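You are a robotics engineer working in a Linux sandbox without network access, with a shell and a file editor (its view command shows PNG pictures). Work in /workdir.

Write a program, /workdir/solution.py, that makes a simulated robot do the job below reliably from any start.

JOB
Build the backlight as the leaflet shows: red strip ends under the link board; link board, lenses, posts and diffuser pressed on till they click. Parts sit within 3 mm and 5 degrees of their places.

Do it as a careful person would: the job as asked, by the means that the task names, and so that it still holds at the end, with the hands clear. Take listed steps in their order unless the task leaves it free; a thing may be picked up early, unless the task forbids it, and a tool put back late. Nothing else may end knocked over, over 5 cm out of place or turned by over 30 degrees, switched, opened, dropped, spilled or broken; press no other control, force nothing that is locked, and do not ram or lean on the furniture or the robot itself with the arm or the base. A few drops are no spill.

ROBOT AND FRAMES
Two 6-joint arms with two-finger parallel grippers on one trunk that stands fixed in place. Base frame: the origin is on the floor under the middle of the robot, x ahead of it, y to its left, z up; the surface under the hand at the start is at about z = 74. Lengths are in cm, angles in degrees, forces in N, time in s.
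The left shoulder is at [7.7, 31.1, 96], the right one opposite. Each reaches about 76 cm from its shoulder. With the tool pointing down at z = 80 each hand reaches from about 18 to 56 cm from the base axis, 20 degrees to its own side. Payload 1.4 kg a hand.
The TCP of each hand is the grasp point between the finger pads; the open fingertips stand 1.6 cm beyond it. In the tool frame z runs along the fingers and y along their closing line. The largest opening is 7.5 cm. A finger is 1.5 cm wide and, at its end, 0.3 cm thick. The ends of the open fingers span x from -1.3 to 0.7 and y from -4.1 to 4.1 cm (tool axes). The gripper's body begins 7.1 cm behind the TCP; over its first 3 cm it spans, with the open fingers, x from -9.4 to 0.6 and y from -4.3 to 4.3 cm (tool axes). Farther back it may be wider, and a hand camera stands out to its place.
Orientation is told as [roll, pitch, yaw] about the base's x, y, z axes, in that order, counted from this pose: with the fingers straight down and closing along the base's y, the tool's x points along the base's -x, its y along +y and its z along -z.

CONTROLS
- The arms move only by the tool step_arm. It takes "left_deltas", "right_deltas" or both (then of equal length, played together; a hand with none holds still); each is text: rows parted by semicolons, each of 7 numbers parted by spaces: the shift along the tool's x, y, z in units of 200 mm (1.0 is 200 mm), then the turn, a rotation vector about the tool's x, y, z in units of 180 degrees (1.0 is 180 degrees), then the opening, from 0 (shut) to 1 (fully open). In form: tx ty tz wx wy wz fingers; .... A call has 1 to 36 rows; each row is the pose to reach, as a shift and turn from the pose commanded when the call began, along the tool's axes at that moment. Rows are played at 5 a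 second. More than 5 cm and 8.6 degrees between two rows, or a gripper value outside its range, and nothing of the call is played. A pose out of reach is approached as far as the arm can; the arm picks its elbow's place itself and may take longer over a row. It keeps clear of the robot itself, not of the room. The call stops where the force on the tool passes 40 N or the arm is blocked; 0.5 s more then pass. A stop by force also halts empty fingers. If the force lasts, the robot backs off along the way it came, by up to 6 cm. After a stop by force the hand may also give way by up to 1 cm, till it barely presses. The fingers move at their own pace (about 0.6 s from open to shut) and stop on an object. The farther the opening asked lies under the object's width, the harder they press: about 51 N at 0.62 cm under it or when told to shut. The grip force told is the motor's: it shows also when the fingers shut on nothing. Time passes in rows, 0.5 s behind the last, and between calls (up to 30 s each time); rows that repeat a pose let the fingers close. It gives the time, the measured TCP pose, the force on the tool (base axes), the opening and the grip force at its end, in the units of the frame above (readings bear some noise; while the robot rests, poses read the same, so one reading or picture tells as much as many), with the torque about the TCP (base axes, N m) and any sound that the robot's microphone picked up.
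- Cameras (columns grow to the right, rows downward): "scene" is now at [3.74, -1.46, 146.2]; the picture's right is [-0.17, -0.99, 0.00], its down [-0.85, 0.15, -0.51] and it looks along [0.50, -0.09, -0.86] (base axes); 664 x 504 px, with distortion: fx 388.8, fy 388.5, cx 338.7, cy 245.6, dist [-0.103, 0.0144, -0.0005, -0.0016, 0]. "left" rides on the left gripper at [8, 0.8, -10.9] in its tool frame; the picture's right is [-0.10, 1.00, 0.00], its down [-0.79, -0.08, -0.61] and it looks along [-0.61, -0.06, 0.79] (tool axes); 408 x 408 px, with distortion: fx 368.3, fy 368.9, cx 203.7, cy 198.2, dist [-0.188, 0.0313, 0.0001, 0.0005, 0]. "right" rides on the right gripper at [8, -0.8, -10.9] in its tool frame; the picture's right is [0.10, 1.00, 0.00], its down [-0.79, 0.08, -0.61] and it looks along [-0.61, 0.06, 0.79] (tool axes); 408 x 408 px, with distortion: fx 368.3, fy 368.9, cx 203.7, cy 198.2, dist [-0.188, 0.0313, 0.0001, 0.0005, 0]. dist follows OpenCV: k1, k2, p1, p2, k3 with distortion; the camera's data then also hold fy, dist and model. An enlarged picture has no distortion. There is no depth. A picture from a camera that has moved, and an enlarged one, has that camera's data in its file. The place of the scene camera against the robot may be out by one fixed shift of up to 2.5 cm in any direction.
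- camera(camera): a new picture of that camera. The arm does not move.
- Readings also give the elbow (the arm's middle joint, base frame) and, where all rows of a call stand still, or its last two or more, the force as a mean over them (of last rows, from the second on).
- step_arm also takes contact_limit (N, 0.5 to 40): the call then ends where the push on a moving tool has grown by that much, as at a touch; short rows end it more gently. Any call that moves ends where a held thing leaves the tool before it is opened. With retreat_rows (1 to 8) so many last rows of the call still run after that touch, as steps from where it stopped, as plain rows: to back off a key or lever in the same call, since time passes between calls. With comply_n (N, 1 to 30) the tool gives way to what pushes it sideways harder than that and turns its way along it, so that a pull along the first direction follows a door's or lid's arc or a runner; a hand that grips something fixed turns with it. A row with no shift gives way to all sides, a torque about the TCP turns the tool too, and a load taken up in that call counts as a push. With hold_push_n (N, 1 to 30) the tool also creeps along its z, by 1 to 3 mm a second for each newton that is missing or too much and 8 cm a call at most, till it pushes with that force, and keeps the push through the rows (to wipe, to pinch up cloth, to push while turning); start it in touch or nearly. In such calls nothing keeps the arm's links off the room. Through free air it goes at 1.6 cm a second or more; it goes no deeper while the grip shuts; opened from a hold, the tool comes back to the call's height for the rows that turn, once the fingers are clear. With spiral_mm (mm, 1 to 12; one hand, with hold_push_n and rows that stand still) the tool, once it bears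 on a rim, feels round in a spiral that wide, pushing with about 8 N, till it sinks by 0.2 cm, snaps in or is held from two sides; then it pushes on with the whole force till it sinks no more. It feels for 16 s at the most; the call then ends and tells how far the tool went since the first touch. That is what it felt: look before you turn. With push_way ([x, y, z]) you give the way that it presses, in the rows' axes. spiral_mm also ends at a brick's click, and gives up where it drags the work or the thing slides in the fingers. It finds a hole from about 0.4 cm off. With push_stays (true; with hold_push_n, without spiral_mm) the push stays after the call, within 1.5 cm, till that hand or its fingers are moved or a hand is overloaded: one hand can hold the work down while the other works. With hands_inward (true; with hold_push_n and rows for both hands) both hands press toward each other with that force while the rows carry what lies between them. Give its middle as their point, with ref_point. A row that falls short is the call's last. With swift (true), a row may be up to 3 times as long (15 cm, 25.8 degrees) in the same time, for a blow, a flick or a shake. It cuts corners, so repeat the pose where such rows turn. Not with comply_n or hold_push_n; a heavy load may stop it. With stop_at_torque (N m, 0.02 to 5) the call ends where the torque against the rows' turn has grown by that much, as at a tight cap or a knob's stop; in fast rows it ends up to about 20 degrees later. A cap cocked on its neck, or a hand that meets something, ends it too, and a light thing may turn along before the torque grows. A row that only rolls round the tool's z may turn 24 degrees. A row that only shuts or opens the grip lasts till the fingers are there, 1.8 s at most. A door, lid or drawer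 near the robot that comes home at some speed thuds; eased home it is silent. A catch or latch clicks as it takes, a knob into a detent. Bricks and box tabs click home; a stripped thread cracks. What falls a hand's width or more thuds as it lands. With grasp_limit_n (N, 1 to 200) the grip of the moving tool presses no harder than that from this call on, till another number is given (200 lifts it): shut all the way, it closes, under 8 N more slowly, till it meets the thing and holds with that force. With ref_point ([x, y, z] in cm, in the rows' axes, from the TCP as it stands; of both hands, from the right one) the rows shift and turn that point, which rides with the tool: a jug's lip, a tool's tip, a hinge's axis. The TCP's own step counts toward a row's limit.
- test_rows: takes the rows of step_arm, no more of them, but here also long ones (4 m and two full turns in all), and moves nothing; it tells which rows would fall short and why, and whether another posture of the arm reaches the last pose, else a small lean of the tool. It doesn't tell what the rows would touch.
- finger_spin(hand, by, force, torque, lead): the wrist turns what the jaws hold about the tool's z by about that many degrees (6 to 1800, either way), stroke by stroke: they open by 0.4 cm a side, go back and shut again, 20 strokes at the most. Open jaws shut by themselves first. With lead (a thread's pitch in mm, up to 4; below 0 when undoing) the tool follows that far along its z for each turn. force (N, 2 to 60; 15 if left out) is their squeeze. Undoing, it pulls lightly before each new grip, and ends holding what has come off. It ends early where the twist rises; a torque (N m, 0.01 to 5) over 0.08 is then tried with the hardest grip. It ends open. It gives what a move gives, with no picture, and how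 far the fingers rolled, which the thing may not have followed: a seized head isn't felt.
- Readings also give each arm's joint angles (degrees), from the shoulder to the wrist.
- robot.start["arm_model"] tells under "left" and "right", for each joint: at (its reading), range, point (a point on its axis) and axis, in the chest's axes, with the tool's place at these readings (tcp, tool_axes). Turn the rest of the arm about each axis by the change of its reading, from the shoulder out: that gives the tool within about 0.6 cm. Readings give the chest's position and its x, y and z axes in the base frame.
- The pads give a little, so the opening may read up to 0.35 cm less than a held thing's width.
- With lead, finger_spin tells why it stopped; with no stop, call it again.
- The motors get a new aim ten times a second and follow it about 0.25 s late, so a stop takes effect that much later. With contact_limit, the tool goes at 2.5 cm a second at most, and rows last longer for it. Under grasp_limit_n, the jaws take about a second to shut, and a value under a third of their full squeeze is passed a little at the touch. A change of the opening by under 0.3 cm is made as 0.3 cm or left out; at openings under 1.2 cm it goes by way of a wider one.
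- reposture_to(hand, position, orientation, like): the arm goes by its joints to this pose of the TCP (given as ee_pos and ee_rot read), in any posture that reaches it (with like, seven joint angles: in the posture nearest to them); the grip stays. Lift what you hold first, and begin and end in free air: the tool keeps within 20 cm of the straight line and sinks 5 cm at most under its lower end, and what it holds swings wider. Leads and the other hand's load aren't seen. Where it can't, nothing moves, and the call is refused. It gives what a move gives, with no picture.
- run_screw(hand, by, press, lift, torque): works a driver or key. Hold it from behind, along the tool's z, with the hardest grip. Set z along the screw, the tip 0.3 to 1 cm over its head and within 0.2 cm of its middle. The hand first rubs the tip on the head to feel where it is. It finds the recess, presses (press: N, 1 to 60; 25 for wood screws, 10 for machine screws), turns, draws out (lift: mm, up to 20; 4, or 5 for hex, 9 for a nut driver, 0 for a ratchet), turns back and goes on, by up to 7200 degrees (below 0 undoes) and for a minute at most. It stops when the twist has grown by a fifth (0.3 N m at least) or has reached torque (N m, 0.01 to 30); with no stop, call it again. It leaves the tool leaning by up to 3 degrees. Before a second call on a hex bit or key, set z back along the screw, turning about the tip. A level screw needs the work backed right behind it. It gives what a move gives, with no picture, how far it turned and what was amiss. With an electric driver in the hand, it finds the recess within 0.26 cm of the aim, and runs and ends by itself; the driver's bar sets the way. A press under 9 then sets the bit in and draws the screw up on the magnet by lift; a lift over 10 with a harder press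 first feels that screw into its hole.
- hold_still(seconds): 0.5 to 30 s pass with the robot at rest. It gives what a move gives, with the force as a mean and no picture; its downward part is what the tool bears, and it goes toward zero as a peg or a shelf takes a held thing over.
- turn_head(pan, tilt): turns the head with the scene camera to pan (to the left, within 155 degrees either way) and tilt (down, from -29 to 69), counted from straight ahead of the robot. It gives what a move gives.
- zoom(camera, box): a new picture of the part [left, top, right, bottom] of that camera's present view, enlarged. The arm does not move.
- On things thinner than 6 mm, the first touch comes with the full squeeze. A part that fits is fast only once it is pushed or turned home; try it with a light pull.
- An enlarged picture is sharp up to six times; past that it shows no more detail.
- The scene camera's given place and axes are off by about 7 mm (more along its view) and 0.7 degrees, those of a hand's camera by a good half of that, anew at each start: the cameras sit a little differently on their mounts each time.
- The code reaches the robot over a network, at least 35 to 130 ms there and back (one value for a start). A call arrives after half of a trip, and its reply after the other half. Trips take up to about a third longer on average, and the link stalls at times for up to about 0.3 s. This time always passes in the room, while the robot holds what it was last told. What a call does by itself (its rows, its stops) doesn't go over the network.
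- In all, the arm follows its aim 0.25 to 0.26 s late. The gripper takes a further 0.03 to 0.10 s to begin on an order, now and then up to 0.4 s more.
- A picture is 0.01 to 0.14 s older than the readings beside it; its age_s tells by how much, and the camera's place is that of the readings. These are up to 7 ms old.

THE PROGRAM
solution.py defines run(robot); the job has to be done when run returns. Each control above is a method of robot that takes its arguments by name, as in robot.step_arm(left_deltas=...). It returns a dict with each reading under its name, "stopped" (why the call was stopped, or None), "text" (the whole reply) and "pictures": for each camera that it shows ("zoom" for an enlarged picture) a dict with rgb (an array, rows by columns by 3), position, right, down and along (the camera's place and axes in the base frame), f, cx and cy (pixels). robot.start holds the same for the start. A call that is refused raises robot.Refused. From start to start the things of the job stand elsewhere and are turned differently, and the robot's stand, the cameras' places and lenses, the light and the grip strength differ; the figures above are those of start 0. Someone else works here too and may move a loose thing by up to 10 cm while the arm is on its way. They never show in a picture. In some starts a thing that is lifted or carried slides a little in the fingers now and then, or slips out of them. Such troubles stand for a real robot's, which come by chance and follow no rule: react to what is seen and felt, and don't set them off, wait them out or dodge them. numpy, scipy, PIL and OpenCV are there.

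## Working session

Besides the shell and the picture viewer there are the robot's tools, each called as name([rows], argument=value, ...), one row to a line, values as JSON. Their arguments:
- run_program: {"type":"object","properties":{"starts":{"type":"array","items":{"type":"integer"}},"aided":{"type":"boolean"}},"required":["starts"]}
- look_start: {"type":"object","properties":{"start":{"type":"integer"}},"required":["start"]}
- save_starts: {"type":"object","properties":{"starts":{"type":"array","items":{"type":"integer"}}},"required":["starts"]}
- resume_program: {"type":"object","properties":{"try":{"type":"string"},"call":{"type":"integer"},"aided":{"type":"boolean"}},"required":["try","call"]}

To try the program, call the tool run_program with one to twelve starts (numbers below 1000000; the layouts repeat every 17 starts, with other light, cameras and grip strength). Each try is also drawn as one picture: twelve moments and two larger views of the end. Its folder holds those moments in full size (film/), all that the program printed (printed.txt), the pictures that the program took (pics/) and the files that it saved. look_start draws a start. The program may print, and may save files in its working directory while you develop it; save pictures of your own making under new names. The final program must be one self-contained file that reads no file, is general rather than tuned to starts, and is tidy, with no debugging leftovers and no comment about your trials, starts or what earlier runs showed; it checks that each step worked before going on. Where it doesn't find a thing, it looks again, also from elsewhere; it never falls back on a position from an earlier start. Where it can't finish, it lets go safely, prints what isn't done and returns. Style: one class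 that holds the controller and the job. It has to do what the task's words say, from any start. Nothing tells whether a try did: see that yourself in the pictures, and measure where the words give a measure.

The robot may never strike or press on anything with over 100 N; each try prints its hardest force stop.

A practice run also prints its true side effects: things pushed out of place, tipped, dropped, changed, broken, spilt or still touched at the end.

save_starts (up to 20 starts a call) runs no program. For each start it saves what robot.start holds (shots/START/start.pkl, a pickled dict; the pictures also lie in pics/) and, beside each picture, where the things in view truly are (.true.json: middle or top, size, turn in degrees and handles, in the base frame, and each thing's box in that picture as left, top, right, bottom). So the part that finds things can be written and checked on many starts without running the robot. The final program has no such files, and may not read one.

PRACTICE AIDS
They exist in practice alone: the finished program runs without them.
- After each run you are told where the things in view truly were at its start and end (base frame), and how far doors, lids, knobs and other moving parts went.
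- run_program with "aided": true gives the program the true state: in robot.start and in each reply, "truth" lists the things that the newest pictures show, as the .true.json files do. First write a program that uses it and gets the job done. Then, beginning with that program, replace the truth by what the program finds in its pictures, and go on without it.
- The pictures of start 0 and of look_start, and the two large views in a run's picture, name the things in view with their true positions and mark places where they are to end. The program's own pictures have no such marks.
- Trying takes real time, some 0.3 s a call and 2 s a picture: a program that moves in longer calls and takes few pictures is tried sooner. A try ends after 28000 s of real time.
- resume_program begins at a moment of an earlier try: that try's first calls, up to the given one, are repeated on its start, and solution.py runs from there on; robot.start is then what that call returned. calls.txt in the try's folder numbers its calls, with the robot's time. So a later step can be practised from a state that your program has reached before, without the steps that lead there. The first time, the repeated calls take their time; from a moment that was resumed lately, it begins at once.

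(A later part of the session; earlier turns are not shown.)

```bash
cd /workdir; cat src/p7_job.py; cat dev/devhead.py; cat dev/devlib.py
```

```text
    # ------------------------------------------------------------ the job

    def get_bearings(self):
        """Finds the things, and learns how arms and cameras truly stand."""
        self.call("turn_head", pan=float(self.robot.start["head pan, tilt"][0]), tilt=58)
        self.survey()
        for _ in range(3):
            seen = [self.calibrate(arm) for arm in self.arms.values()]
            if not self.survey() and all(seen):
                break
            for arm in self.arms.values():
                self.loosen(arm, JOINT_ERROR_SPREAD.ravel())
                self.loosen(arm.parent, BASE_SPREAD)
        self.oriented = True

    def recover(self):
        """After a mishap: frees the hands from the work, and notes a part that has been lost."""
        for arm in self.arms.values():
            width = self.reply[arm.hand + "_width"]
            if arm.grasp and width < arm.grasp.width - 0.5:
                self.forget(arm.grasp.thing)
                arm.grasp, self.up_to_date = None, False
            if not arm.grasp and arm.opening < width + 0.3:
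                self.grip(arm, width + 0.8)
            low = carry(self.where(arm), self.bulk(arm))[:, 2].min()
            if low < TABLE + 4.2:
                self.lift(arm, TABLE + 4.8 - low)

    def advance(self, seat):
        """Does the next thing that brings a part nearer to a seat."""
        if not self.up_to_date:
            self.survey()
        arm = self.holder()
        if arm:
            grasp = arm.grasp
            grasp.heights = self.heights()
            cost, turn = self.seat_plan(grasp, seat)
            cost += 100 * grasp.failed
            plan = self.best_rest(grasp, seat) if cost > self.detour else None
            self.log("holding", cost, plan and (plan.cost, plan.total, plan.flips, plan.rest[:3, 3]))
            if plan and plan.total + self.detour - DETOUR / 2 < cost:
                return self.put_down(arm, plan)
            return self.install(arm, seat, turn) if np.isfinite(cost) else self.unload()
        if not self.loose(seat.kind):
            self.survey()
            self.search(seat.kind)
        grasp = self.best_grasp(self.candidates(seat.kind), seat)
        if grasp:
            self.log("pick", seat.kind, grasp.arm.hand, self.where(grasp.thing)[:3, 3], grasp.effort, grasp.total, grasp.width,
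                     grasp.hold[:3, 3], angle((self.where(grasp.thing) @ grasp.hold)[:3, 2], -Z), grasp.thin)
            return self.pick(grasp)
        plans = [plan for thing in self.loose(seat.kind) for plan in self.drag_plans(thing)]
        if plans:
            return self.drag(min(plans, key=lambda plan: plan.cost))
        for thing in self.loose(seat.kind)[:1]:
            self.peer(self.where(thing)[:3, 3], next(self.rolls), thing)
        raise RuntimeError(f"no {seat.kind} can be reached")

    def persist(self, what, done, step, *arguments):
        """Repeats a step, through some mishaps, till something is done."""
        self.setbacks, self.mishaps, self.detour = [], 0, DETOUR
        for _ in range(40):
            if not self.attempt(step, *arguments):
                self.mishaps += 1
                self.attempt(self.recover)
            if done():
                return
            if self.mishaps > 13:
                break
        raise RuntimeError(f"gave up on {what}")

    def fill(self, seat):
        self.persist(f"a {seat.kind}", lambda: seat.thing, self.advance, seat)

    def inspect(self):
        """Makes sure that the parts put in so far are on their places, before the next one covers them."""
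        self.survey()
        picture = self.view_of_pan()
        self.observe(picture, self.pan)
        self.log("inspect", [(seat.kind[0], *(lambda f: (round(f.share, 2), f.count, round(f.surprise)) if f else ())(self.compare(picture, seat.thing))) for seat in self.seats if seat.thing])
        least = 0.7 if self.next_seat().kind == "board" else 0.4
        for seat in self.seats:
            if seat.thing and self.observe(picture, seat.thing, least=least) is False:
                self.note(f"a {seat.kind} has left its place")
                self.forget(seat.thing)
                seat.thing, self.up_to_date = None, False

    def close_cover(self):
        """Presses the diffuser home: in its middle, else along its frame."""
        self.park_both()
        self.check_seat(self.seats[-1], self.view_of_pan())
        self.closed = any(self.press_on(spot) for spot in COVER_SPOTS)
        if not self.closed:
            raise RuntimeError("the diffuser did not click")

    def next_seat(self):
        return next((seat for seat in self.seats if not seat.thing), None)

    def assemble(self):
        self.persist("finding the things", lambda: self.oriented, self.get_bearings)
        for _ in range(len(self.seats) + 8):
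            if self.next_seat() and self.next_seat().kind in ("board", "diffuser"):
                self.attempt(self.inspect)
            if self.next_seat():
                self.fill(self.next_seat())
            elif not self.attempt(self.close_cover):
                self.recover()
            if self.closed:
                return

    def unload(self):
        """Lays a part that is still in a hand on a free place, as it hangs in the fingers."""
        arm = self.holder()
        if arm:
            thing, heights = arm.grasp.thing, self.heights()
            places = self.free_places(next(seat for seat in self.seats if seat.kind == thing.kind), heights)
            hanging = self.where(thing)[:3, :3]
            lengthwise = spin(-heading(hanging[:, int(thing.kind == "board")]) * Z) @ hanging
            tools = np.array([*(places.poses @ pose(axes=lengthwise) @ inverse(thing.local)), self.where(arm)])
            tools[:, 2, 3] -= clearance(heights, tools, self.bulk(arm))
            tool = tools[(self.visit_costs(arm, tools) + np.r_[places.costs, 100]).argmin()]
            self.go(arm, shifted(tool, APPROACH * Z))
            self.glide(arm, tool, free=False)
            self.let_go(arm, 1.2)
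            self.forget(thing)
            self.up_to_date = False
            self.lift(arm)

    def build(self):
        self.attempt(self.assemble)
        for step in (self.recover, self.unload, self.recover, self.park_both):
            self.attempt(step)
        undone = [seat.kind for seat in self.seats if not seat.thing] + ["the diffuser's click"] * (not self.closed)
        self.note("not done: " + ", ".join(undone) if undone else "the backlight is built")


def run(robot):
    Backlight(robot).build()
import os
os.environ.setdefault('OPENBLAS_NUM_THREADS','1')

import pickle,time,traceback,zlib
np.set_printoptions(precision=2,suppress=True,linewidth=200)
NAMES={'backlight pan':'pan','light strip':'strip','frosted lens':'lens','support post':'post','link board':'board','framed diffuser':'diffuser'}
class Tap:
    def __init__(s,robot):
        s._r=robot;s.start=robot.start;s.Refused=robot.Refused;s.n=0;s.f=open('log.pk','wb');s.truth=[];s.part=0
        if len(s.start.get('pictures',{}))<3:
            s.start=dict(robot.hold_still(seconds=.5));s.start['pictures']={c:robot.camera(camera=c)['pictures'][c] for c in('scene','left','right')}
        s.dump(('start',{},s.start))
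    def dump(s,e):
        name,k,r=e;r=dict(r);r['pictures']={c:{**p,'rgb':cv2.imencode('.png',np.ascontiguousarray(p['rgb']))[1]} for c,p in r.get('pictures',{}).items()}
        if s.f.tell()>35e6: s.part+=1;s.f=open('log.pk%d'%s.part,'wb')
        pickle.dump((name,k,r),s.f);s.f.flush()
    def __getattr__(s,name):
        def call(**k):
            r=getattr(s._r,name)(**k);s.n+=1;s.dump((name,k,r))
            if r.get('pictures'):
                T=r.get('truth',[]);s.truth=T['things'] if isinstance(T,dict) else T
            return r
        return call
LOG=open('dev.txt','w',buffering=1) if not os.environ.get('OFFLINE') else None
def say(*a): print(*a,file=LOG)
def true_pose(t):
    k=NAMES[t['name']];return pose(t['centre'],spin((t['yaw']+(180 if k=='post' and t['tilt']>45 else 0))*Z)@spin((90 if t['tilt']>60 else 0)*Y))@pose((0,0,-t['size'][2]/2))
def fmt(x):
    if isinstance(x,(float,np.floating)): return '%.2f'%x
    if isinstance(x,(tuple,list)): return '('+' '.join(fmt(y) for y in x)+')'
    if isinstance(x,np.ndarray): return '['+' '.join('%.2f'%y for y in x.ravel())+']'
    return str(x)
class TimeUp(Exception): pass
class Dev(Backlight):
    limit=1900;stop_after=None;prefill=0
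    def log(s,*a):
        if a[0] not in('guess','blot','peak') or s.robot.n>12: say(s.robot.n,'%.0f'%s.reply['time_s'],*map(fmt,a))
    def note(s,t): s.log('NOTE',str(t))
    def call(s,c,**k):
        if s.reply['time_s']>s.limit: raise TimeUp()
        r=Backlight.call(s,c,**k)
        if r.get('heard'): s.log('HEARD',r['heard'])
        return r
    def tru(s,thing):
        """true and estimated middle, in the pan's frame"""
        T=[t for t in s.robot.truth if NAMES.get(t['name'])==thing.kind];P=[t for t in s.robot.truth if 'pan' in t['name']]
        if P: s.tp=true_pose(P[0])
        if not T or not hasattr(s,'tp') or not s.pan: return ''
        c=SHAPES[thing.kind].corners;m=carry(s.tp@inverse(s.where(s.pan))@s.where(thing),(c.min(0)+c.max(0))/2)
        t=min(T,key=lambda t:norm(m-t['centre']))
        return 'err %s tilt %.0f/%d'%(fmt(m-t['centre']),angle(s.where(thing)[:3,2],Z),t['tilt'])
    def check_hold(s,arm,pic):
        r=Backlight.check_hold(s,arm,pic);s.log('  true',s.tru(arm.grasp.thing));return r
    def find_pan(s,plan):
        r=Backlight.find_pan(s,plan)
        for seat in s.seats[:s.prefill]: seat.thing=s.new_thing(seat.kind,seat.local.copy(),[.02]*6,s.pan)
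        s.prefill=0;return r
    def survey(s):
        r=Backlight.survey(s);s.log('SURVEY moved',r,{k:s.missing(k) for k in COUNT if s.missing(k)});return r
    def observe(s,picture,node,doubt=0,least=0.62,**finger):
        s.last=None;r=Backlight.observe(s,picture,node,doubt,least,**finger);f=s.last
        if r is False or (r and f.surprise>12 and least>0): s.log('   obs',r,node.kind,node.number,s.where(node)[:3,3],f.share,f.count,'s%.0f'%f.surprise)
        return r
    def compare(s,*a,**k): s.last=Backlight.compare(s,*a,**k);return s.last
    def grip(s,arm,o,rows=4):
        if o==0 and getattr(s,'target',None) is not None and s.target in s.nodes: s.log('  target',s.tru(s.target))
        return Backlight.grip(s,arm,o,rows)
    def pick(s,g): s.target=g.thing;Backlight.pick(s,g);s.target=None
    def drag(s,p): s.log('DRAG',p.thing.kind,p.arm.hand,s.where(p.thing)[:3,3],p.way,p.cost);Backlight.drag(s,p)
    def press_on(s,spot): s.log('PRESS',spot);r=Backlight.press_on(s,spot);s.view_of_pan();s.log('  true',[(t['centre'],t['tilt']) for t in s.robot.truth if t['name'] in('framed diffuser','backlight pan')]);return r
    def fill(s,seat):
        s.log('==== SEAT',sum(x.thing is not None for x in s.seats),seat.kind);Backlight.fill(s,seat)
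def run(robot):
    d=Dev(Tap(robot))
    try: d.build()
    except TimeUp: d.log('TIME UP')
    except Exception: say(traceback.format_exc());print(traceback.format_exc()[-300:])
    print('filled',sum(x.thing is not None for x in d.seats),'t',d.reply['time_s'])
```

run_program(starts=[68,69,70,71,72,73,75,78,79,80,82,84], aided=true)

```text
start 68: the program ran to its end; ended at 1019 s after 658 calls; force stops 0; side effects: none; picture: runs/029_start68/film.png
truly, at the start (base frame, cm): backlight pan middle [42.7, -17.6, 75.6], turned -15.0 degrees; light strip middle [32.3, 11.0, 75.6], turned -90.0 degrees; light strip middle [37.7, 11.0, 75.6], turned -90.0 degrees; link board middle [70.8, 15.1, 74.5], turned 36.0 degrees; frosted lens middle [57.1, 23.9, 75.0], turned 65.0 degrees; frosted lens middle [37.7, 31.3, 74.5], turned -84.0 degrees; frosted lens middle [44.7, 30.5, 74.5], turned -111.0 degrees; frosted lens middle [33.2, -3.1, 74.5], turned 101.0 degrees; frosted lens middle [50.4, 14.7, 75.1], turned -47.0 degrees; frosted lens middle [65.1, 3.8, 74.5], turned -104.0 degrees; frosted lens middle [43.8, 14.0, 74.5], turned 173.0 degrees; frosted lens middle [61.7, -8.0, 74.5], turned 40.0 degrees; support post middle [36.4, 27.5, 74.6], turned -21.0 degrees; support post middle [50.2, 27.4, 74.6], turned -57.0 degrees; support post middle [43.4, 8.8, 74.6], turned 104.0 degrees; framed diffuser middle [43.4, -49.9, 75.0], turned -121.0 degrees
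truly, at the end (base frame, cm): backlight pan middle [42.5, -17.6, 75.6], turned -15.0 degrees; support post middle [44.2, -18.0, 75.8], turned 6.0 degrees; framed diffuser middle [42.5, -17.6, 77.4], turned -15.0 degrees; strip rest middle [35.0, 11.0, 74.6], turned -90.0 degrees
filled 15 t 1019.2

start 69: the program ran to its end; ended at 901 s after 640 calls; force stops 0; side effects: none; picture: runs/029_start69/film.png
truly, at the start (base frame, cm): backlight pan middle [45.2, -3.9, 75.6], turned -17.0 degrees; light strip middle [26.1, 5.5, 75.0], turned -85.0 degrees; light strip middle [21.7, 22.2, 74.4], turned -91.0 degrees; link board middle [38.6, 20.2, 74.8], turned -178.0 degrees; frosted lens middle [39.7, 45.3, 74.5], turned -127.0 degrees; frosted lens middle [58.2, 42.4, 74.5], turned -2.0 degrees; frosted lens middle [45.2, 11.1, 74.5], turned -94.0 degrees; frosted lens middle [37.1, 11.7, 74.5], turned 3.0 degrees; frosted lens middle [58.8, 12.5, 74.5], turned 85.0 degrees; frosted lens middle [65.1, 31.2, 74.5], turned 143.0 degrees; frosted lens middle [66.2, 26.7, 74.5], turned 110.0 degrees; frosted lens middle [32.3, 12.0, 74.5], turned -155.0 degrees; support post middle [61.5, 26.3, 74.6], turned 52.0 degrees; support post middle [37.5, 27.3, 74.6], turned -104.0 degrees; support post middle [60.3, 18.3, 74.6], turned 42.0 degrees; framed diffuser middle [50.0, -42.8, 75.0], turned 93.0 degrees
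truly, at the end (base frame, cm): backlight pan middle [45.2, -3.8, 75.6], turned -18.0 degrees; light strip middle [46.4, 0.3, 75.4], turned -18.0 degrees; light strip middle [43.9, -7.8, 75.4], turned -17.0 degrees; link board middle [34.9, -0.5, 76.3], turned -17.0 degrees; frosted lens middle [45.7, 0.5, 75.8], turned 170.0 degrees; frosted lens middle [50.6, -1.1, 75.8], turned -15.0 degrees; frosted lens middle [48.1, -9.1, 75.8], turned 95.0 degrees; frosted lens middle [40.7, 2.1, 75.8], turned -158.0 degrees; support post middle [46.9, -4.3, 75.8], turned 26.0 degrees; support post middle [40.4, -2.3, 75.8], turned 107.0 degrees; support post middle [53.4, -6.4, 75.8], turned 66.0 degrees; framed diffuser middle [45.2, -3.8, 77.4], turned 162.0 degrees; strip rest middle [30.0, 26.0, 74.6], turned -90.0 degrees; parts board middle [47.5, 26.0, 74.3], turned -90.0 degrees
filled 15 t 901.5

start 70: the program ran to its end; ended at 963 s after 686 calls; force stops 0; side effects: none; picture: runs/029_start70/film.png
truly, at the start (base frame, cm): backlight pan middle [42.7, -14.2, 75.6], turned -95.0 degrees; light strip middle [25.1, -6.6, 74.4], turned 103.0 degrees; light strip middle [29.1, 30.5, 75.6], turned -81.0 degrees; link board middle [70.6, 16.6, 74.5], turned 96.0 degrees; frosted lens middle [54.6, 12.8, 75.1], turned -127.0 degrees; frosted lens middle [21.1, 15.7, 74.5], turned -80.0 degrees; frosted lens middle [53.6, 3.3, 74.5], turned 176.0 degrees; frosted lens middle [60.4, 17.8, 74.5], turned 51.0 degrees; frosted lens middle [37.5, 15.8, 74.5], turned 113.0 degrees; frosted lens middle [49.9, 3.7, 74.5], turned -6.0 degrees; frosted lens middle [67.1, 24.4, 74.5], turned -153.0 degrees; frosted lens middle [65.5, 36.7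, 74.5], turned 152.0 degrees; support post middle [31.9, 6.1, 74.6], turned -52.0 degrees; support post middle [35.7, 40.9, 74.6], turned 113.0 degrees; support post middle [52.6, 39.4, 74.6], turned -73.0 degrees; framed diffuser middle [45.6, -53.3, 75.0], turned 152.0 degrees
truly, at the end (base frame, cm): backlight pan middle [34.2, -28.7, 75.6], turned -91.0 degrees; support post middle [34.1, -37.3, 75.8], turned -38.0 degrees; framed diffuser middle [34.2, -28.7, 77.4], turned 89.0 degrees; strip rest middle [30.0, 21.0, 74.6], turned -90.0 degrees; parts board middle [47.5, 21.0, 74.3], turned -90.0 degrees
filled 15 t 962.5

start 71: the program ran to its end; ended at 1106 s after 690 calls; force stops 0; side effects: none; picture: runs/029_start71/film.png
truly, at the start (base frame, cm): backlight pan middle [41.6, -15.7, 75.6], turned -122.0 degrees; light strip middle [20.8, 13.4, 75.1], turned 87.0 degrees; light strip middle [27.7, 16.0, 75.6], turned -90.0 degrees; link board middle [21.3, -13.4, 74.5], turned -23.0 degrees; frosted lens middle [49.6, 5.9, 75.1], turned -19.0 degrees; frosted lens middle [41.3, 33.8, 74.5], turned -28.0 degrees; frosted lens middle [45.3, 12.1, 75.1], turned 62.0 degrees; frosted lens middle [61.1, 15.6, 74.5], turned 55.0 degrees; frosted lens middle [43.8, 19.0, 75.1], turned -133.0 degrees; frosted lens middle [33.6, 32.4, 74.5], turned 12.0 degrees; frosted lens middle [54.6, 18.9, 74.5], turned 58.0 degrees; support post middle [41.5, 11.4, 75.2], turned 162.0 degrees; support post middle [51.7, 31.2, 74.6], turned 175.0 degrees; support post middle [60.3, 23.4, 74.6], turned 170.0 degrees; framed diffuser middle [39.7, -54.3, 75.0], turned 102.0 degrees; strip rest middle [25.0, 16.0, 74.6], turned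 -90.0 degrees
truly, at the end (base frame, cm): backlight pan middle [41.3, -15.5, 75.6], turned -123.0 degrees; light strip middle [37.8, -13.3, 75.4], turned -123.0 degrees; frosted lens middle [32.6, -21.3, 75.8], turned 8.0 degrees; frosted lens middle [38.3, -12.6, 75.8], turned 11.0 degrees; frosted lens middle [35.4, -17.0, 75.8], turned -142.0 degrees; support post middle [36.7, -22.8, 75.8], turned -15.0 degrees; framed diffuser middle [41.3, -15.5, 77.4], turned -123.0 degrees; strip rest middle [25.0, 16.1, 74.6], turned -90.0 degrees; parts board middle [42.6, 16.6, 74.3], turned -90.0 degrees
filled 15 t 1105.9

start 72: the program ran to its end; ended at 862 s after 598 calls; force stops 0; side effects: none; picture: runs/029_start72/film.png
truly, at the start (base frame, cm): backlight pan middle [41.1, -9.6, 75.6], turned 92.0 degrees; light strip middle [34.6, 35.7, 75.6], turned -87.0 degrees; light strip middle [42.4, 25.2, 74.4], turned 95.0 degrees; link board middle [60.2, 2.5, 74.5], turned 88.0 degrees; frosted lens middle [55.7, 41.3, 74.5], turned 27.0 degrees; frosted lens middle [47.3, 45.3, 74.5], turned -82.0 degrees; frosted lens middle [54.6, 7.8, 74.5], turned 43.0 degrees; frosted lens middle [39.9, 8.7, 74.5], turned -152.0 degrees; frosted lens middle [64.6, 9.1, 74.5], turned -121.0 degrees; frosted lens middle [47.0, 17.5, 75.1], turned 179.0 degrees; frosted lens middle [30.5, 12.5, 74.5], turned 120.0 degrees; frosted lens middle [45.6, 9.8, 74.5], turned 164.0 degrees; support post middle [54.6, 31.1, 75.2], turned 6.0 degrees; support post middle [29.5, 7.5, 74.6], turned 137.0 degrees; support post middle [69.4, 33.3, 74.6], turned -94.0 degrees; framed diffuser middle [50.6, -38.0, 75.0], turned -8.0 degrees
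truly, at the end (base frame, cm): backlight pan middle [34.1, -10.8, 75.6], turned 94.0 degrees; light strip middle [29.9, -11.0, 75.4], turned 94.0 degrees; light strip middle [38.3, -10.5, 75.4], turned 94.0 degrees; link board middle [34.8, -21.6, 76.3], turned -86.0 degrees; frosted lens middle [29.6, -6.6, 75.8], turned -138.0 degrees; frosted lens middle [38.0, -6.1, 75.8], turned 17.0 degrees; frosted lens middle [30.0, -11.8, 75.8], turned -164.0 degrees; frosted lens middle [37.6, -0.9, 75.8], turned -178.0 degrees; frosted lens middle [30.3, -17.0, 75.8], turned 153.0 degrees; frosted lens middle [29.3, -1.4, 75.8], turned 152.0 degrees; support post middle [34.0, -9.0, 75.8], turned 32.0 degrees; support post middle [34.4, -15.8, 75.8], turned -53.0 degrees; support post middle [33.6, -2.2, 75.8], turned 52.0 degrees; framed diffuser middle [34.1, -10.8, 77.4], turned 94.0 degrees; strip rest middle [34.3, 27.4, 74.6], turned -90.0 degrees; parts board middle [52.5, 26.0, 74.3], turned -90.0 degrees
filled 15 t 861.6

start 73: the program ran to its end; ended at 161 s after 104 calls; force stops 0; side effects: none; picture: runs/029_start73/film.png
truly, at the start (base frame, cm): backlight pan middle [38.2, -7.8, 75.6], turned -91.0 degrees; light strip middle [19.6, 19.0, 75.6], turned -89.0 degrees; light strip middle [25.0, 19.1, 75.6], turned -89.0 degrees; link board middle [51.0, 17.7, 75.0], turned 80.0 degrees; frosted lens middle [53.0, 23.6, 74.5], turned -76.0 degrees; frosted lens middle [25.5, 1.6, 74.5], turned -151.0 degrees; frosted lens middle [54.7, -5.1, 74.5], turned -29.0 degrees; frosted lens middle [24.3, -9.3, 74.5], turned 10.0 degrees; frosted lens middle [49.8, 1.3, 74.5], turned 169.0 degrees; frosted lens middle [32.0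, 25.7, 74.5], turned -161.0 degrees; frosted lens middle [32.0, 12.8, 74.5], turned 8.0 degrees; frosted lens middle [58.8, 33.2, 74.5], turned 128.0 degrees; support post middle [30.0, 34.8, 74.6], turned 22.0 degrees; support post middle [36.1, 6.5, 74.6], turned -88.0 degrees; support post middle [46.3, 39.3, 74.6], turned 77.0 degrees; framed diffuser middle [37.6, -40.7, 75.0], turned -177.0 degrees
truly, at the end (base frame, cm): backlight pan middle [38.2, -7.8, 75.6], turned -91.0 degrees; light strip middle [19.6, 19.0, 75.6], turned -89.0 degrees; light strip middle [42.4, -7.9, 75.4], turned -91.0 degrees; link board middle [51.0, 17.7, 75.0], turned 80.0 degrees; frosted lens middle [53.0, 23.6, 74.5], turned -76.0 degrees; frosted lens middle [25.5, 1.6, 74.5], turned -151.0 degrees; frosted lens middle [54.7, -5.1, 74.5], turned -29.0 degrees; frosted lens middle [24.3, -9.3, 74.5], turned 10.0 degrees; frosted lens middle [49.8, 1.3, 74.5], turned 169.0 degrees; frosted lens middle [32.0, 25.7, 74.5], turned -161.0 degrees; frosted lens middle [32.0, 12.8, 74.5], turned 8.0 degrees; frosted lens middle [58.8, 33.2, 74.5], turned 128.0 degrees; support post middle [36.1, 6.5, 74.6], turned -88.0 degrees; framed diffuser middle [37.6, -40.7, 75.0], turned -177.0 degrees; strip rest middle [22.3, 19.1, 74.6], turned -89.0 degrees; parts board middle [42.5, 21.0, 74.3], turned -90.0 degrees
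filled 1 t 161.2

start 75: the program ran to its end; ended at 1129 s after 679 calls; force stops 0; side effects: none; picture: runs/029_start75/film.png
truly, at the start (base frame, cm): backlight pan middle [46.8, -10.6, 75.6], turned -80.0 degrees; light strip middle [25.3, 31.0, 74.9], turned 99.0 degrees; light strip middle [32.0, 24.3, 75.6], turned -97.0 degrees; link board middle [45.7, 26.9, 75.1], turned 23.0 degrees; frosted lens middle [58.4, 7.1, 74.5], turned 75.0 degrees; frosted lens middle [46.2, 17.9, 75.1], turned 36.0 degrees; frosted lens middle [55.8, 44.2, 74.5], turned 122.0 degrees; frosted lens middle [28.8, -9.2, 74.5], turned 160.0 degrees; frosted lens middle [46.3, 36.5, 74.5], turned 113.0 degrees; frosted lens middle [40.4, 38.3, 74.5], turned -176.0 degrees; frosted lens middle [71.1, 19.4, 74.5], turned -155.0 degrees; frosted lens middle [32.8, 5.2, 74.5], turned 167.0 degrees; support post middle [38.0, 18.9, 75.2], turned -94.0 degrees; support post middle [25.9, 0.1, 74.6], turned 11.0 degrees; framed diffuser middle [47.4, -45.3, 75.0], turned 85.0 degrees; strip rest middle [29.3, 24.7, 74.6], turned -98.0 degrees
truly, at the end (base frame, cm): backlight pan middle [46.6, -10.5, 75.6], turned -80.0 degrees; light strip middle [42.5, -11.2, 75.4], turned -80.0 degrees; link board middle [44.8, 0.1, 76.3], turned 100.0 degrees; frosted lens middle [41.5, -5.3, 75.8], turned 2.0 degrees; support post middle [45.8, -5.6, 75.8], turned 29.0 degrees; support post middle [48.1, -19.0, 75.8], turned 43.0 degrees; framed diffuser middle [46.6, -10.5, 77.4], turned 100.0 degrees; strip rest middle [29.3, 24.7, 74.6], turned -98.0 degrees; parts board middle [45.4, 20.5, 74.3], turned -94.0 degrees
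filled 15 t 1128.7

start 78: the program ran to its end; ended at 1381 s after 967 calls; force stops 0; side effects: none; picture: runs/029_start78/film.png
truly, at the start (base frame, cm): backlight pan middle [41.2, -19.4, 75.6], turned 1.0 degrees; light strip middle [35.0, 21.3, 75.6], turned -88.0 degrees; light strip middle [40.6, 21.4, 75.6], turned -81.0 degrees; link board middle [61.2, 14.3, 75.0], turned -118.0 degrees; frosted lens middle [46.1, 23.9, 75.1], turned 12.0 degrees; frosted lens middle [63.0, 0.6, 74.5], turned 4.0 degrees; frosted lens middle [58.2, 32.5, 75.1], turned 161.0 degrees; frosted lens middle [76.3, 15.0, 74.5], turned -72.0 degrees; frosted lens middle [48.1, 9.2, 75.1], turned 64.0 degrees; frosted lens middle [41.7, 3.0, 74.5], turned 165.0 degrees; frosted lens middle [47.3, 39.8, 74.5], turned -1.0 degrees; frosted lens middle [29.4, 36.8, 74.5], turned 44.0 degrees; support post middle [28.3, 18.9, 74.6], turned -70.0 degrees; support post middle [48.4, -4.8, 74.6], turned -1.0 degrees; support post middle [72.6, 27.0, 74.6], turned -130.0 degrees; framed diffuser middle [50.5, -52.9, 75.0], turned -22.0 degrees
truly, at the end (base frame, cm): backlight pan middle [41.1, -19.1, 75.6], turned 0.0 degrees; light strip middle [41.1, -23.3, 75.4], turned 0.0 degrees; link board middle [30.3, -19.2, 76.3], turned -180.0 degrees; frosted lens middle [40.3, -23.3, 75.8], turned -63.0 degrees; frosted lens middle [45.5, -23.3, 75.8], turned -55.0 degrees; frosted lens middle [40.3, -15.0, 75.8], turned 35.0 degrees; frosted lens middle [35.1, -23.4, 75.8], turned -75.0 degrees; frosted lens middle [50.7, -14.9, 75.8], turned -45.0 degrees; support post middle [42.9, -19.1, 75.8], turned 5.0 degrees; support post middle [49.7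, -19.1, 75.8], turned -85.0 degrees; framed diffuser middle [41.1, -19.1, 77.4], turned 0.0 degrees; strip rest middle [37.7, 21.4, 74.6], turned -88.0 degrees; parts board middle [52.5, 21.0, 74.3], turned -90.0 degrees
filled 15 t 1381.0

start 79: the program ran to its end; ended at 867 s after 597 calls; force stops 0; side effects: none; picture: runs/029_start79/film.png
truly, at the start (base frame, cm): backlight pan middle [40.4, -13.5, 75.6], turned -86.0 degrees; light strip middle [21.3, 9.4, 75.4], turned 78.0 degrees; light strip middle [28.2, 21.4, 75.6], turned -89.0 degrees; link board middle [21.9, -21.3, 74.5], turned 48.0 degrees; frosted lens middle [52.8, 5.8, 74.5], turned 149.0 degrees; frosted lens middle [34.9, 4.1, 74.5], turned 86.0 degrees; frosted lens middle [33.5, 15.7, 74.5], turned 70.0 degrees; frosted lens middle [49.8, 17.3, 75.1], turned -35.0 degrees; frosted lens middle [42.4, 40.2, 74.5], turned 48.0 degrees; frosted lens middle [53.2, -4.5, 74.5], turned 39.0 degrees; frosted lens middle [41.2, 25.0, 75.1], turned -135.0 degrees; frosted lens middle [32.3, 41.1, 74.5], turned -100.0 degrees; support post middle [61.7, 37.8, 74.6], turned 10.0 degrees; support post middle [36.5, 20.2, 75.2], turned 138.0 degrees; support post middle [54.3, 13.7, 74.6], turned -142.0 degrees; framed diffuser middle [43.9, -44.9, 75.0], turned -90.0 degrees
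truly, at the end (base frame, cm): backlight pan middle [40.3, -13.6, 75.6], turned -86.0 degrees; light strip middle [36.1, -13.9, 75.4], turned -86.0 degrees; light strip middle [44.5, -13.3, 75.4], turned -86.0 degrees; link board middle [39.5, -2.8, 76.3], turned 94.0 degrees; frosted lens middle [45.2, -22.9, 75.8], turned 123.0 degrees; frosted lens middle [44.8, -17.7, 75.8], turned 70.0 degrees; frosted lens middle [36.1, -13.1, 75.8], turned -76.0 degrees; frosted lens middle [35.7, -7.9, 75.8], turned -8.0 degrees; support post middle [40.4, -15.4, 75.8], turned 83.0 degrees; support post middle [40.9, -22.2, 75.8], turned -36.0 degrees; framed diffuser middle [40.3, -13.6, 77.4], turned 94.0 degrees; strip rest middle [25.5, 21.4, 74.6], turned -89.0 degrees; parts board middle [42.5, 21.0, 74.3], turned -90.0 degrees
filled 15 t 867.3

start 80: the program ran to its end; ended at 1903 s after 621 calls; force stops 0; side effects: bl link on the floor; picture: runs/029_start80/film.png
truly, at the start (base frame, cm): backlight pan middle [45.2, -0.9, 75.6], turned -96.0 degrees; light strip middle [31.6, 30.1, 75.6], turned -80.0 degrees; light strip middle [41.9, 33.5, 74.8], turned -115.0 degrees; link board middle [61.4, 16.3, 74.9], turned 43.0 degrees; frosted lens middle [37.5, 16.3, 74.5], turned -52.0 degrees; frosted lens middle [67.4, 30.3, 74.5], turned -34.0 degrees; frosted lens middle [42.7, 49.0, 74.5], turned 154.0 degrees; frosted lens middle [29.9, 7.6, 74.5], turned -68.0 degrees; frosted lens middle [74.1, 23.6, 74.5], turned 110.0 degrees; frosted lens middle [74.4, 38.8, 74.5], turned -151.0 degrees; frosted lens middle [58.6, 8.8, 74.5], turned -26.0 degrees; frosted lens middle [57.0, 53.6, 74.5], turned -9.0 degrees; support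 post middle [56.5, 24.4, 75.2], turned -82.0 degrees; support post middle [53.1, 27.2, 75.2], turned 12.0 degrees; framed diffuser middle [46.0, -37.8, 75.0], turned 170.0 degrees; strip rest middle [34.2, 30.6, 74.6], turned -80.0 degrees
truly, at the end (base frame, cm): backlight pan middle [45.8, -0.3, 75.6], turned -98.0 degrees; light strip middle [50.0, -1.0, 75.4], turned -98.0 degrees; light strip middle [41.7, 0.2, 75.4], turned -98.0 degrees; frosted lens middle [37.5, 16.3, 74.5], turned -52.0 degrees; frosted lens middle [67.4, 30.3, 74.5], turned -34.0 degrees; frosted lens middle [42.7, 49.0, 74.5], turned 154.0 degrees; frosted lens middle [29.9, 7.6, 74.5], turned -68.0 degrees; frosted lens middle [74.1, 23.6, 74.5], turned 110.0 degrees; frosted lens middle [74.4, 38.8, 74.5], turned -151.0 degrees; frosted lens middle [58.6, 8.8, 74.5], turned -26.0 degrees; frosted lens middle [57.0, 53.6, 74.5], turned -9.0 degrees; support post middle [56.5, 24.3, 75.2], turned -82.0 degrees; support post middle [55.0, 43.6, 75.2], turned 23.0 degrees; support post middle [53.1, 27.2, 75.2], turned 12.0 degrees; framed diffuser middle [46.0, -37.8, 75.0], turned 170.0 degrees; leaflet middle [79.1, -4.6, 87.3], turned -95.0 degrees
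filled 2 t 1903.3

start 82: the program ran to its end; ended at 1002 s after 668 calls; force stops 0; side effects: none; picture: runs/029_start82/film.png
truly, at the start (base frame, cm): backlight pan middle [42.2, -15.2, 75.6], turned 21.0 degrees; light strip middle [30.2, 27.8, 75.1], turned -55.0 degrees; light strip middle [43.7, 47.7, 74.4], turned 152.0 degrees; link board middle [47.3, 10.7, 74.9], turned 38.0 degrees; frosted lens middle [53.7, 33.9, 75.1], turned 165.0 degrees; frosted lens middle [54.5, 1.5, 74.5], turned 43.0 degrees; frosted lens middle [26.9, 2.1, 74.5], turned -39.0 degrees; frosted lens middle [57.9, 30.7, 74.5], turned 67.0 degrees; frosted lens middle [47.2, 32.6, 75.1], turned 44.0 degrees; frosted lens middle [71.9, 23.2, 74.5], turned 36.0 degrees; frosted lens middle [53.8, 17.9, 75.1], turned 63.0 degrees; frosted lens middle [48.5, 25.4, 75.1], turned 27.0 degrees; support post middle [34.1, 11.9, 74.6], turned -76.0 degrees; support post middle [55.6, 11.3, 74.6], turned 8.0 degrees; support post middle [40.7, 33.4, 75.2], turned -84.0 degrees; framed diffuser middle [46.8, -44.9, 75.0], turned -148.0 degrees
truly, at the end (base frame, cm): backlight pan middle [42.1, -15.2, 75.6], turned 21.0 degrees; light strip middle [43.6, -19.2, 75.4], turned 21.0 degrees; link board middle [32.0, -19.1, 76.3], turned -159.0 degrees; frosted lens middle [47.7, -17.6, 75.8], turned 80.0 degrees; frosted lens middle [49.6, -7.9, 75.8], turned 48.0 degrees; frosted lens middle [35.0, -13.4, 75.8], turned -34.0 degrees; frosted lens middle [38.0, -21.4, 75.8], turned -2.0 degrees; frosted lens middle [44.8, -9.7, 75.8], turned 4.0 degrees; frosted lens middle [52.6, -15.7, 75.8], turned -49.0 degrees; frosted lens middle [42.9, -19.5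, 75.8], turned 8.0 degrees; frosted lens middle [39.9, -11.6, 75.8], turned -27.0 degrees; support post middle [43.8, -14.6, 75.8], turned -2.0 degrees; support post middle [37.5, -17.0, 75.8], turned -4.0 degrees; support post middle [50.2, -12.2, 75.8], turned 116.0 degrees; framed diffuser middle [42.1, -15.2, 77.4], turned -159.0 degrees; strip rest middle [30.4, 26.2, 74.6], turned -89.0 degrees
filled 15 t 1002.5

start 84: the program ran to its end; ended at 1156 s after 793 calls; force stops 0; side effects: none; picture: runs/029_start84/film.png
truly, at the start (base frame, cm): backlight pan middle [30.7, -21.2, 75.6], turned 158.0 degrees; light strip middle [23.0, 15.8, 75.6], turned -91.0 degrees; link board middle [28.3, 10.3, 74.5], turned -5.0 degrees; frosted lens middle [54.2, 33.8, 74.5], turned -91.0 degrees; frosted lens middle [54.7, 18.4, 74.5], turned -149.0 degrees; frosted lens middle [49.3, 18.4, 74.5], turned -145.0 degrees; frosted lens middle [39.5, 21.4, 75.1], turned -20.0 degrees; frosted lens middle [46.6, -1.2, 74.5], turned -132.0 degrees; frosted lens middle [26.0, 38.3, 74.5], turned -64.0 degrees; frosted lens middle [60.0, 17.9, 74.5], turned -35.0 degrees; frosted lens middle [23.9, 1.7, 74.5], turned 176.0 degrees; support post middle [34.7, 4.9, 75.2], turned 40.0 degrees; support post middle [54.3, 5.3, 74.6], turned 127.0 degrees; support post middle [46.4, 32.6, 74.6], turned 71.0 degrees; framed diffuser middle [31.0, -57.1, 75.0], turned -126.0 degrees; leaflet middle [63.8, -21.6, 87.3], turned -90.0 degrees
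truly, at the end (base frame, cm): backlight pan middle [30.4, -21.3, 75.6], turned 158.0 degrees; light strip middle [32.0, -17.4, 75.4], turned 158.0 degrees; light strip middle [28.9, -25.2, 75.4], turned 158.0 degrees; link board middle [40.5, -25.3, 76.3], turned -22.0 degrees; frosted lens middle [24.8, -23.6, 75.8], turned 172.0 degrees; frosted lens middle [32.7, -17.7, 75.8], turned 147.0 degrees; frosted lens middle [27.9, -15.8, 75.8], turned 19.0 degrees; frosted lens middle [34.5, -27.4, 75.8], turned -169.0 degrees; frosted lens middle [29.6, -25.5, 75.8], turned -171.0 degrees; support post middle [28.8, -20.7, 75.8], turned 142.0 degrees; support post middle [22.4, -18.2, 75.8], turned -31.0 degrees; support post middle [35.1, -23.2, 75.8], turned 8.0 degrees; framed diffuser middle [30.4, -21.3, 77.4], turned -22.0 degrees; strip rest middle [20.3, 15.8, 74.6], turned -91.0 degrees; parts board middle [37.5, 16.1, 74.3], turned -90.0 degrees
filled 15 t 1155.6
```

```bash
cd /workdir/dev; export PYTHONPATH=$PYTHONPATH:.; cp -r ../src src_029; cat lg.sh; cut -c1-200 ../runs/029_start73/dev.txt | tail -40
```

```text
#!/bin/bash
# lg.sh run start from to [exclude regex]
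awk -v a=$3 -v b=$4 '$1>=a && $1<=b' /workdir/runs/$(printf %03d $1)_start$2/dev.txt | grep -v -E "${5:-zzzz}" | sed -E 's/ +/ /g; s/([^0-9])0\.([0-9])/\1.\2/g' | cut -c1-${6:-150}
49 95 seen down [0.04 0.02 0.40 0.10 -0.38 0.02]
50 97 down [-0.08 0.08 0.18 0.19 -0.10 -0.03]
51 97 hold ((0.98 158 0) (0.98 158 0)) [0.00 -0.00 -0.00 -0.04 -0.02 0.00]
51 97   true err [-0.09 0.14 0.09] tilt 0/0
51 97 seat ((pan 0.93 137 2))
51 97 seen down [-0.06 0.07 0.20 0.16 -0.19 -0.01]
52 99 pushed [-0.07 0.07 -0.02 0.16 -0.09 -0.05]
56 104 check True 0.06 [-0.03 0.01 0.04 0.11 0.04 0.04]
56 104 ==== SEAT 1 strip
56 104 pick strip left [20.34 19.24 75.25] 8.67 9.96 1.28 [-10.76 0.18 1.94] 11.61 False
57 109 NOTE a pose is out of the left arm's reach
59 111 pick strip left [20.34 19.24 75.25] 14.67 15.96 1.28 [-10.76 0.18 1.94] 11.61 False
61 113 NOTE a pose is out of the left arm's reach
63 116 pick strip left [20.34 19.24 75.25] 20.67 21.96 1.28 [-10.76 0.18 1.94] 11.61 False
63 116 NOTE reposture_to was refused: it found no way there; nothing moved
65 119 pick strip left [20.34 19.24 75.25] 26.67 27.96 1.28 [-10.76 0.18 1.94] 11.61 False
65 119 NOTE reposture_to was refused: it found no way there; nothing moved
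67 122 pick strip left [20.34 19.24 75.25] 21.45 31.74 1.28 [-10.76 0.28 1.94] 23.61 False
67 122 NOTE reposture_to was refused: it found no way there; nothing moved
69 126 pick strip left [20.34 19.24 75.25] 35.67 36.96 1.28 [-10.76 0.18 1.94] 11.61 False
69 126 NOTE reposture_to was refused: it found no way there; nothing moved
71 129 pick strip left [20.34 19.24 75.25] 30.45 40.74 1.28 [-10.76 0.28 1.94] 23.61 False
71 129 NOTE reposture_to was refused: it found no way there; nothing moved
73 133 pick strip left [20.34 19.24 75.25] 44.67 45.96 1.28 [-10.76 0.18 1.94] 11.61 False
73 133 NOTE reposture_to was refused: it found no way there; nothing moved
75 136 pick strip left [20.34 19.24 75.25] 39.45 49.74 1.28 [-10.76 0.28 1.94] 23.61 False
75 136 NOTE reposture_to was refused: it found no way there; nothing moved
77 139 pick strip left [20.34 19.24 75.25] 37.94 54.41 1.28 [-10.76 0.32 1.86] 35.61 False
77 139 NOTE reposture_to was refused: it found no way there; nothing moved
79 142 pick strip left [20.34 19.24 75.25] 56.67 57.96 1.28 [-10.76 0.18 1.94] 11.61 False
79 142 NOTE reposture_to was refused: it found no way there; nothing moved
81 146 pick strip left [20.34 19.24 75.25] 51.45 61.74 1.28 [-10.76 0.28 1.94] 23.61 False
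81 146 NOTE reposture_to was refused: it found no way there; nothing moved
83 149 pick strip left [20.34 19.24 75.25] 49.94 66.41 1.28 [-10.76 0.32 1.86] 35.61 False
83 149 NOTE reposture_to was refused: it found no way there; nothing moved
85 152 pick strip left [20.34 19.24 75.25] 68.67 69.96 1.28 [-10.76 0.18 1.94] 11.61 False
85 152 NOTE reposture_to was refused: it found no way there; nothing moved
87 156 NOTE gave up on a strip
91 161 NOTE reposture_to was refused: it found no way there; nothing moved
91 161 NOTE not done: strip, board, lens, lens, lens, lens, lens, lens, lens, lens, post, post, post, diffuser, the diffuser's click
```

```bash
cd /workdir/dev; grep -n "SEAT 2" ../runs/029_start80/dev.txt; awk '/SEAT 2/{f=1} f' ../runs/029_start80/dev.txt | grep -v "peak\|guess\|blot" | cut -c1-220 | head -90
```

```text
116:97 156 ==== SEAT 2 board
97 156 ==== SEAT 2 board
97 156 pick board left [60.98 16.27 74.37] 2.96 5.09 1.60 [0.00 0.29 1.88] 20.22 False
100 167    obs True lens 54 [58.22 8.77 73.99] 0.94 50 s28
106 178    obs True board 23 [61.15 16.36 74.35] 1.09 123 s16
107 179 at grasp [-0.06 0.10 0.52 0.07 -0.03 0.22]
107 179   target err [0.25 -0.03 -0.07] tilt 4/4
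108 181 width 1.52 [-0.07 0.03 -0.52 -0.14 0.03 -0.18]
111 187 hold ((1.07 104 10) (1.09 103 0)) [-0.00 0.01 -0.61 -0.14 -4.65 -0.08]
111 187   true err [0.64 -0.07 0.04] tilt 8/8
111 187 holding 1.54 None
114 194 hold ((1.00 133 1) (1.02 133 0)) [-0.01 -0.01 0.04 -0.00 -0.03 -0.02]
114 194   true err [-0.04 0.08 0.07] tilt 6/6
114 194 seat ((pan 0.94 126 1) (strip 1.00 88 1) (strip 0.75 64 1))
117 200 hold ((1.02 127 1) (1.02 126 0)) [-0.01 0.00 0.01 0.12 -0.44 0.04]
117 200   true err [-0.03 -0.02 -0.01] tilt 5/5
117 200 seat ((pan 0.90 52 4) (strip 1.00 24 3))
120 205 hold ((1.01 125 0) (1.02 125 0)) [-0.01 0.00 0.01 0.04 -0.05 -0.01]
120 205   true err [0.05 0.01 -0.03] tilt 5/5
120 205 seat ((pan 0.90 52 3) (strip 0.89 27 1))
120 205 miss 0.35 [2.56 -0.64 0.00 -1.20 -5.21 0.33]
125 216 hold ((1.04 126 0) (1.03 126 0)) [0.01 0.00 -0.00 0.09 -0.35 -0.01]
125 216   true err [0.17 0.07 -0.03] tilt 9/9
125 216 seat ((pan 0.64 60 5) (strip 0.80 40 1))
125 216 miss 0.32 [4.45 -1.54 0.00 -3.33 -9.24 0.61]
129 224 hold ((1.05 126 1) (1.04 126 0)) [0.01 0.00 -0.00 0.11 -0.39 -0.04]
129 224   true err [0.35 0.18 -0.03] tilt 10/10
129 224 seat ((pan 0.55 62 18) (strip 0.74 38 11))
129 224    obs True pan 11 [44.86 -0.98 74.01] 0.55 62 s18
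129 224 miss 0.32 [4.89 -1.61 0.00 -3.46 -9.96 0.50]
133 232 hold ((1.05 127 1) (1.05 127 0)) [0.01 0.00 -0.01 0.15 -0.49 -0.08]
133 232   true err [0.54 0.18 -0.06] tilt 10/11
133 232 seat ((pan 0.53 62 25) (strip 0.65 35 16))
133 232    obs True pan 11 [44.86 -0.97 74.01] 0.53 62 s25
133 232 miss 0.33 [5.32 -1.64 0.00 -3.58 -10.72 0.03]
137 240 hold ((1.02 125 1) (1.03 125 0)) [0.01 0.00 -0.01 0.08 -0.41 -0.06]
137 240   true err [0.51 0.17 -0.07] tilt 11/11
137 240 seat ((pan 0.41 65 16) (strip 0.41 35 21))
137 240    obs False pan 11 [44.86 -0.97 74.01] 0.41 65 s16
137 240    obs False strip 21 [40.67 -0.53 75.08] 0.41 35 s21
137 240 miss 0.38 [5.31 -1.86 0.00 -3.82 -11.14 0.64]
141 248 hold ((1.03 125 0) (1.02 125 0)) [0.00 0.00 -0.01 0.10 -0.19 -0.03]
141 248   true err [1.08 0.27 -0.10] tilt 11/11
141 248 seat ((pan 0.21 54 6) (strip 0.18 40 8))
141 248    obs False pan 11 [44.86 -0.97 74.01] 0.21 54 s6
141 248    obs False strip 21 [40.67 -0.53 75.08] 0.18 40 s8
141 248 miss 0.45 [5.19 -1.92 0.00 -3.84 -11.00 0.49]
145 256 hold ((1.02 125 0) (1.02 125 0)) [-0.00 -0.00 0.00 0.05 -0.07 0.04]
145 256   true err [1.04 0.39 -0.07] tilt 12/12
145 256 seat ((pan 0.26 53 12) (strip 0.19 40 11))
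145 256    obs False pan 11 [44.86 -0.97 74.01] 0.26 53 s12
145 256    obs False strip 21 [40.67 -0.53 75.08] 0.19 40 s11
145 256 miss 0.48 [5.47 -2.14 0.00 -4.46 -11.95 0.83]
149 264 hold ((1.02 125 0) (1.02 125 0)) [0.00 0.00 -0.00 -0.01 -0.04 0.01]
149 264   true err [1.59 0.30 -0.04] tilt 13/13
149 264 seat ((pan 0.19 45 8) (strip 0.22 38 0))
149 264    obs False pan 11 [44.86 -0.97 74.01] 0.19 45 s8
149 264    obs False strip 21 [40.67 -0.53 75.08] 0.22 38 s0
149 264 miss 0.61 [5.82 -2.31 0.00 -4.91 -12.97 0.49]
152 272 NOTE the board can't be lined up
155 279 holding 14.69 (4.13 9.42 0 [34.00 56.00 74.00])
158 287 hold ((1.01 135 0) (1.04 136 0)) [-0.00 -0.00 0.01 -0.01 -0.02 0.00]
158 287   true err [2.34 1.49 -0.20] tilt 11/11
158 287    obs False lens 44 [42.41 49.09 73.99] 0.49 51 s1
163 298 put [-9.07 1.12 2.63 1.78 19.97 -1.46]
164 299 HEARD thud
167 305    obs False board 23 [24.93 57.12 74.00] 0.03 157 s2
167 305    obs False board 23 [24.93 57.12 74.00] 0.05 143 s1
167 305 NOTE the board does not lie as it did
177 315    obs False pan 11 [44.86 -0.97 74.01] 0.17 523 s3
177 315    obs True lens 44 [42.46 49.24 73.74] 0.98 51 s20
177 315 SURVEY moved True {'board': 1}
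183 315 SURVEY moved False {'board': 1}
265 634 NOTE no board can be reached
275 645    obs False lens 665 [47.92 -11.92 75.45] 0.46 39 s15
275 645    obs False post 721 [51.20 10.32 75.50] 0.70 50 s1
275 645 SURVEY moved False {'board': 1}
358 972 NOTE no board can be reached
368 984    obs False post 52 [54.58 24.22 75.26] 0.76 108 s0
368 984    obs False lens 92 [29.27 7.53 74.00] 0.79 47 s0
368 984    obs False lens 1408 [50.83 9.44 75.67] 0.55 41 s9
368 984 SURVEY moved False {'board': 1}
384 1069    obs False lens 1672 [37.49 -4.24 75.96] 0.04 45 s3
384 1069    obs False lens 1672 [37.49 -4.24 75.96] 0.40 37 s7
450 1308 NOTE no board can be reached
460 1319    obs False post 1426 [54.56 24.22 75.28] 0.77 108 s0
460 1319    obs False lens 2060 [47.90 -11.93 75.56] 0.55 39 s19
460 1319    obs False post 2145 [50.66 8.93 76.79] 0.54 91 s24
460 1319 SURVEY moved False {'board': 1}
542 1631 NOTE no board can be reached
552 1642    obs False lens 1434 [29.27 7.53 74.00] 0.79 48 s0
```

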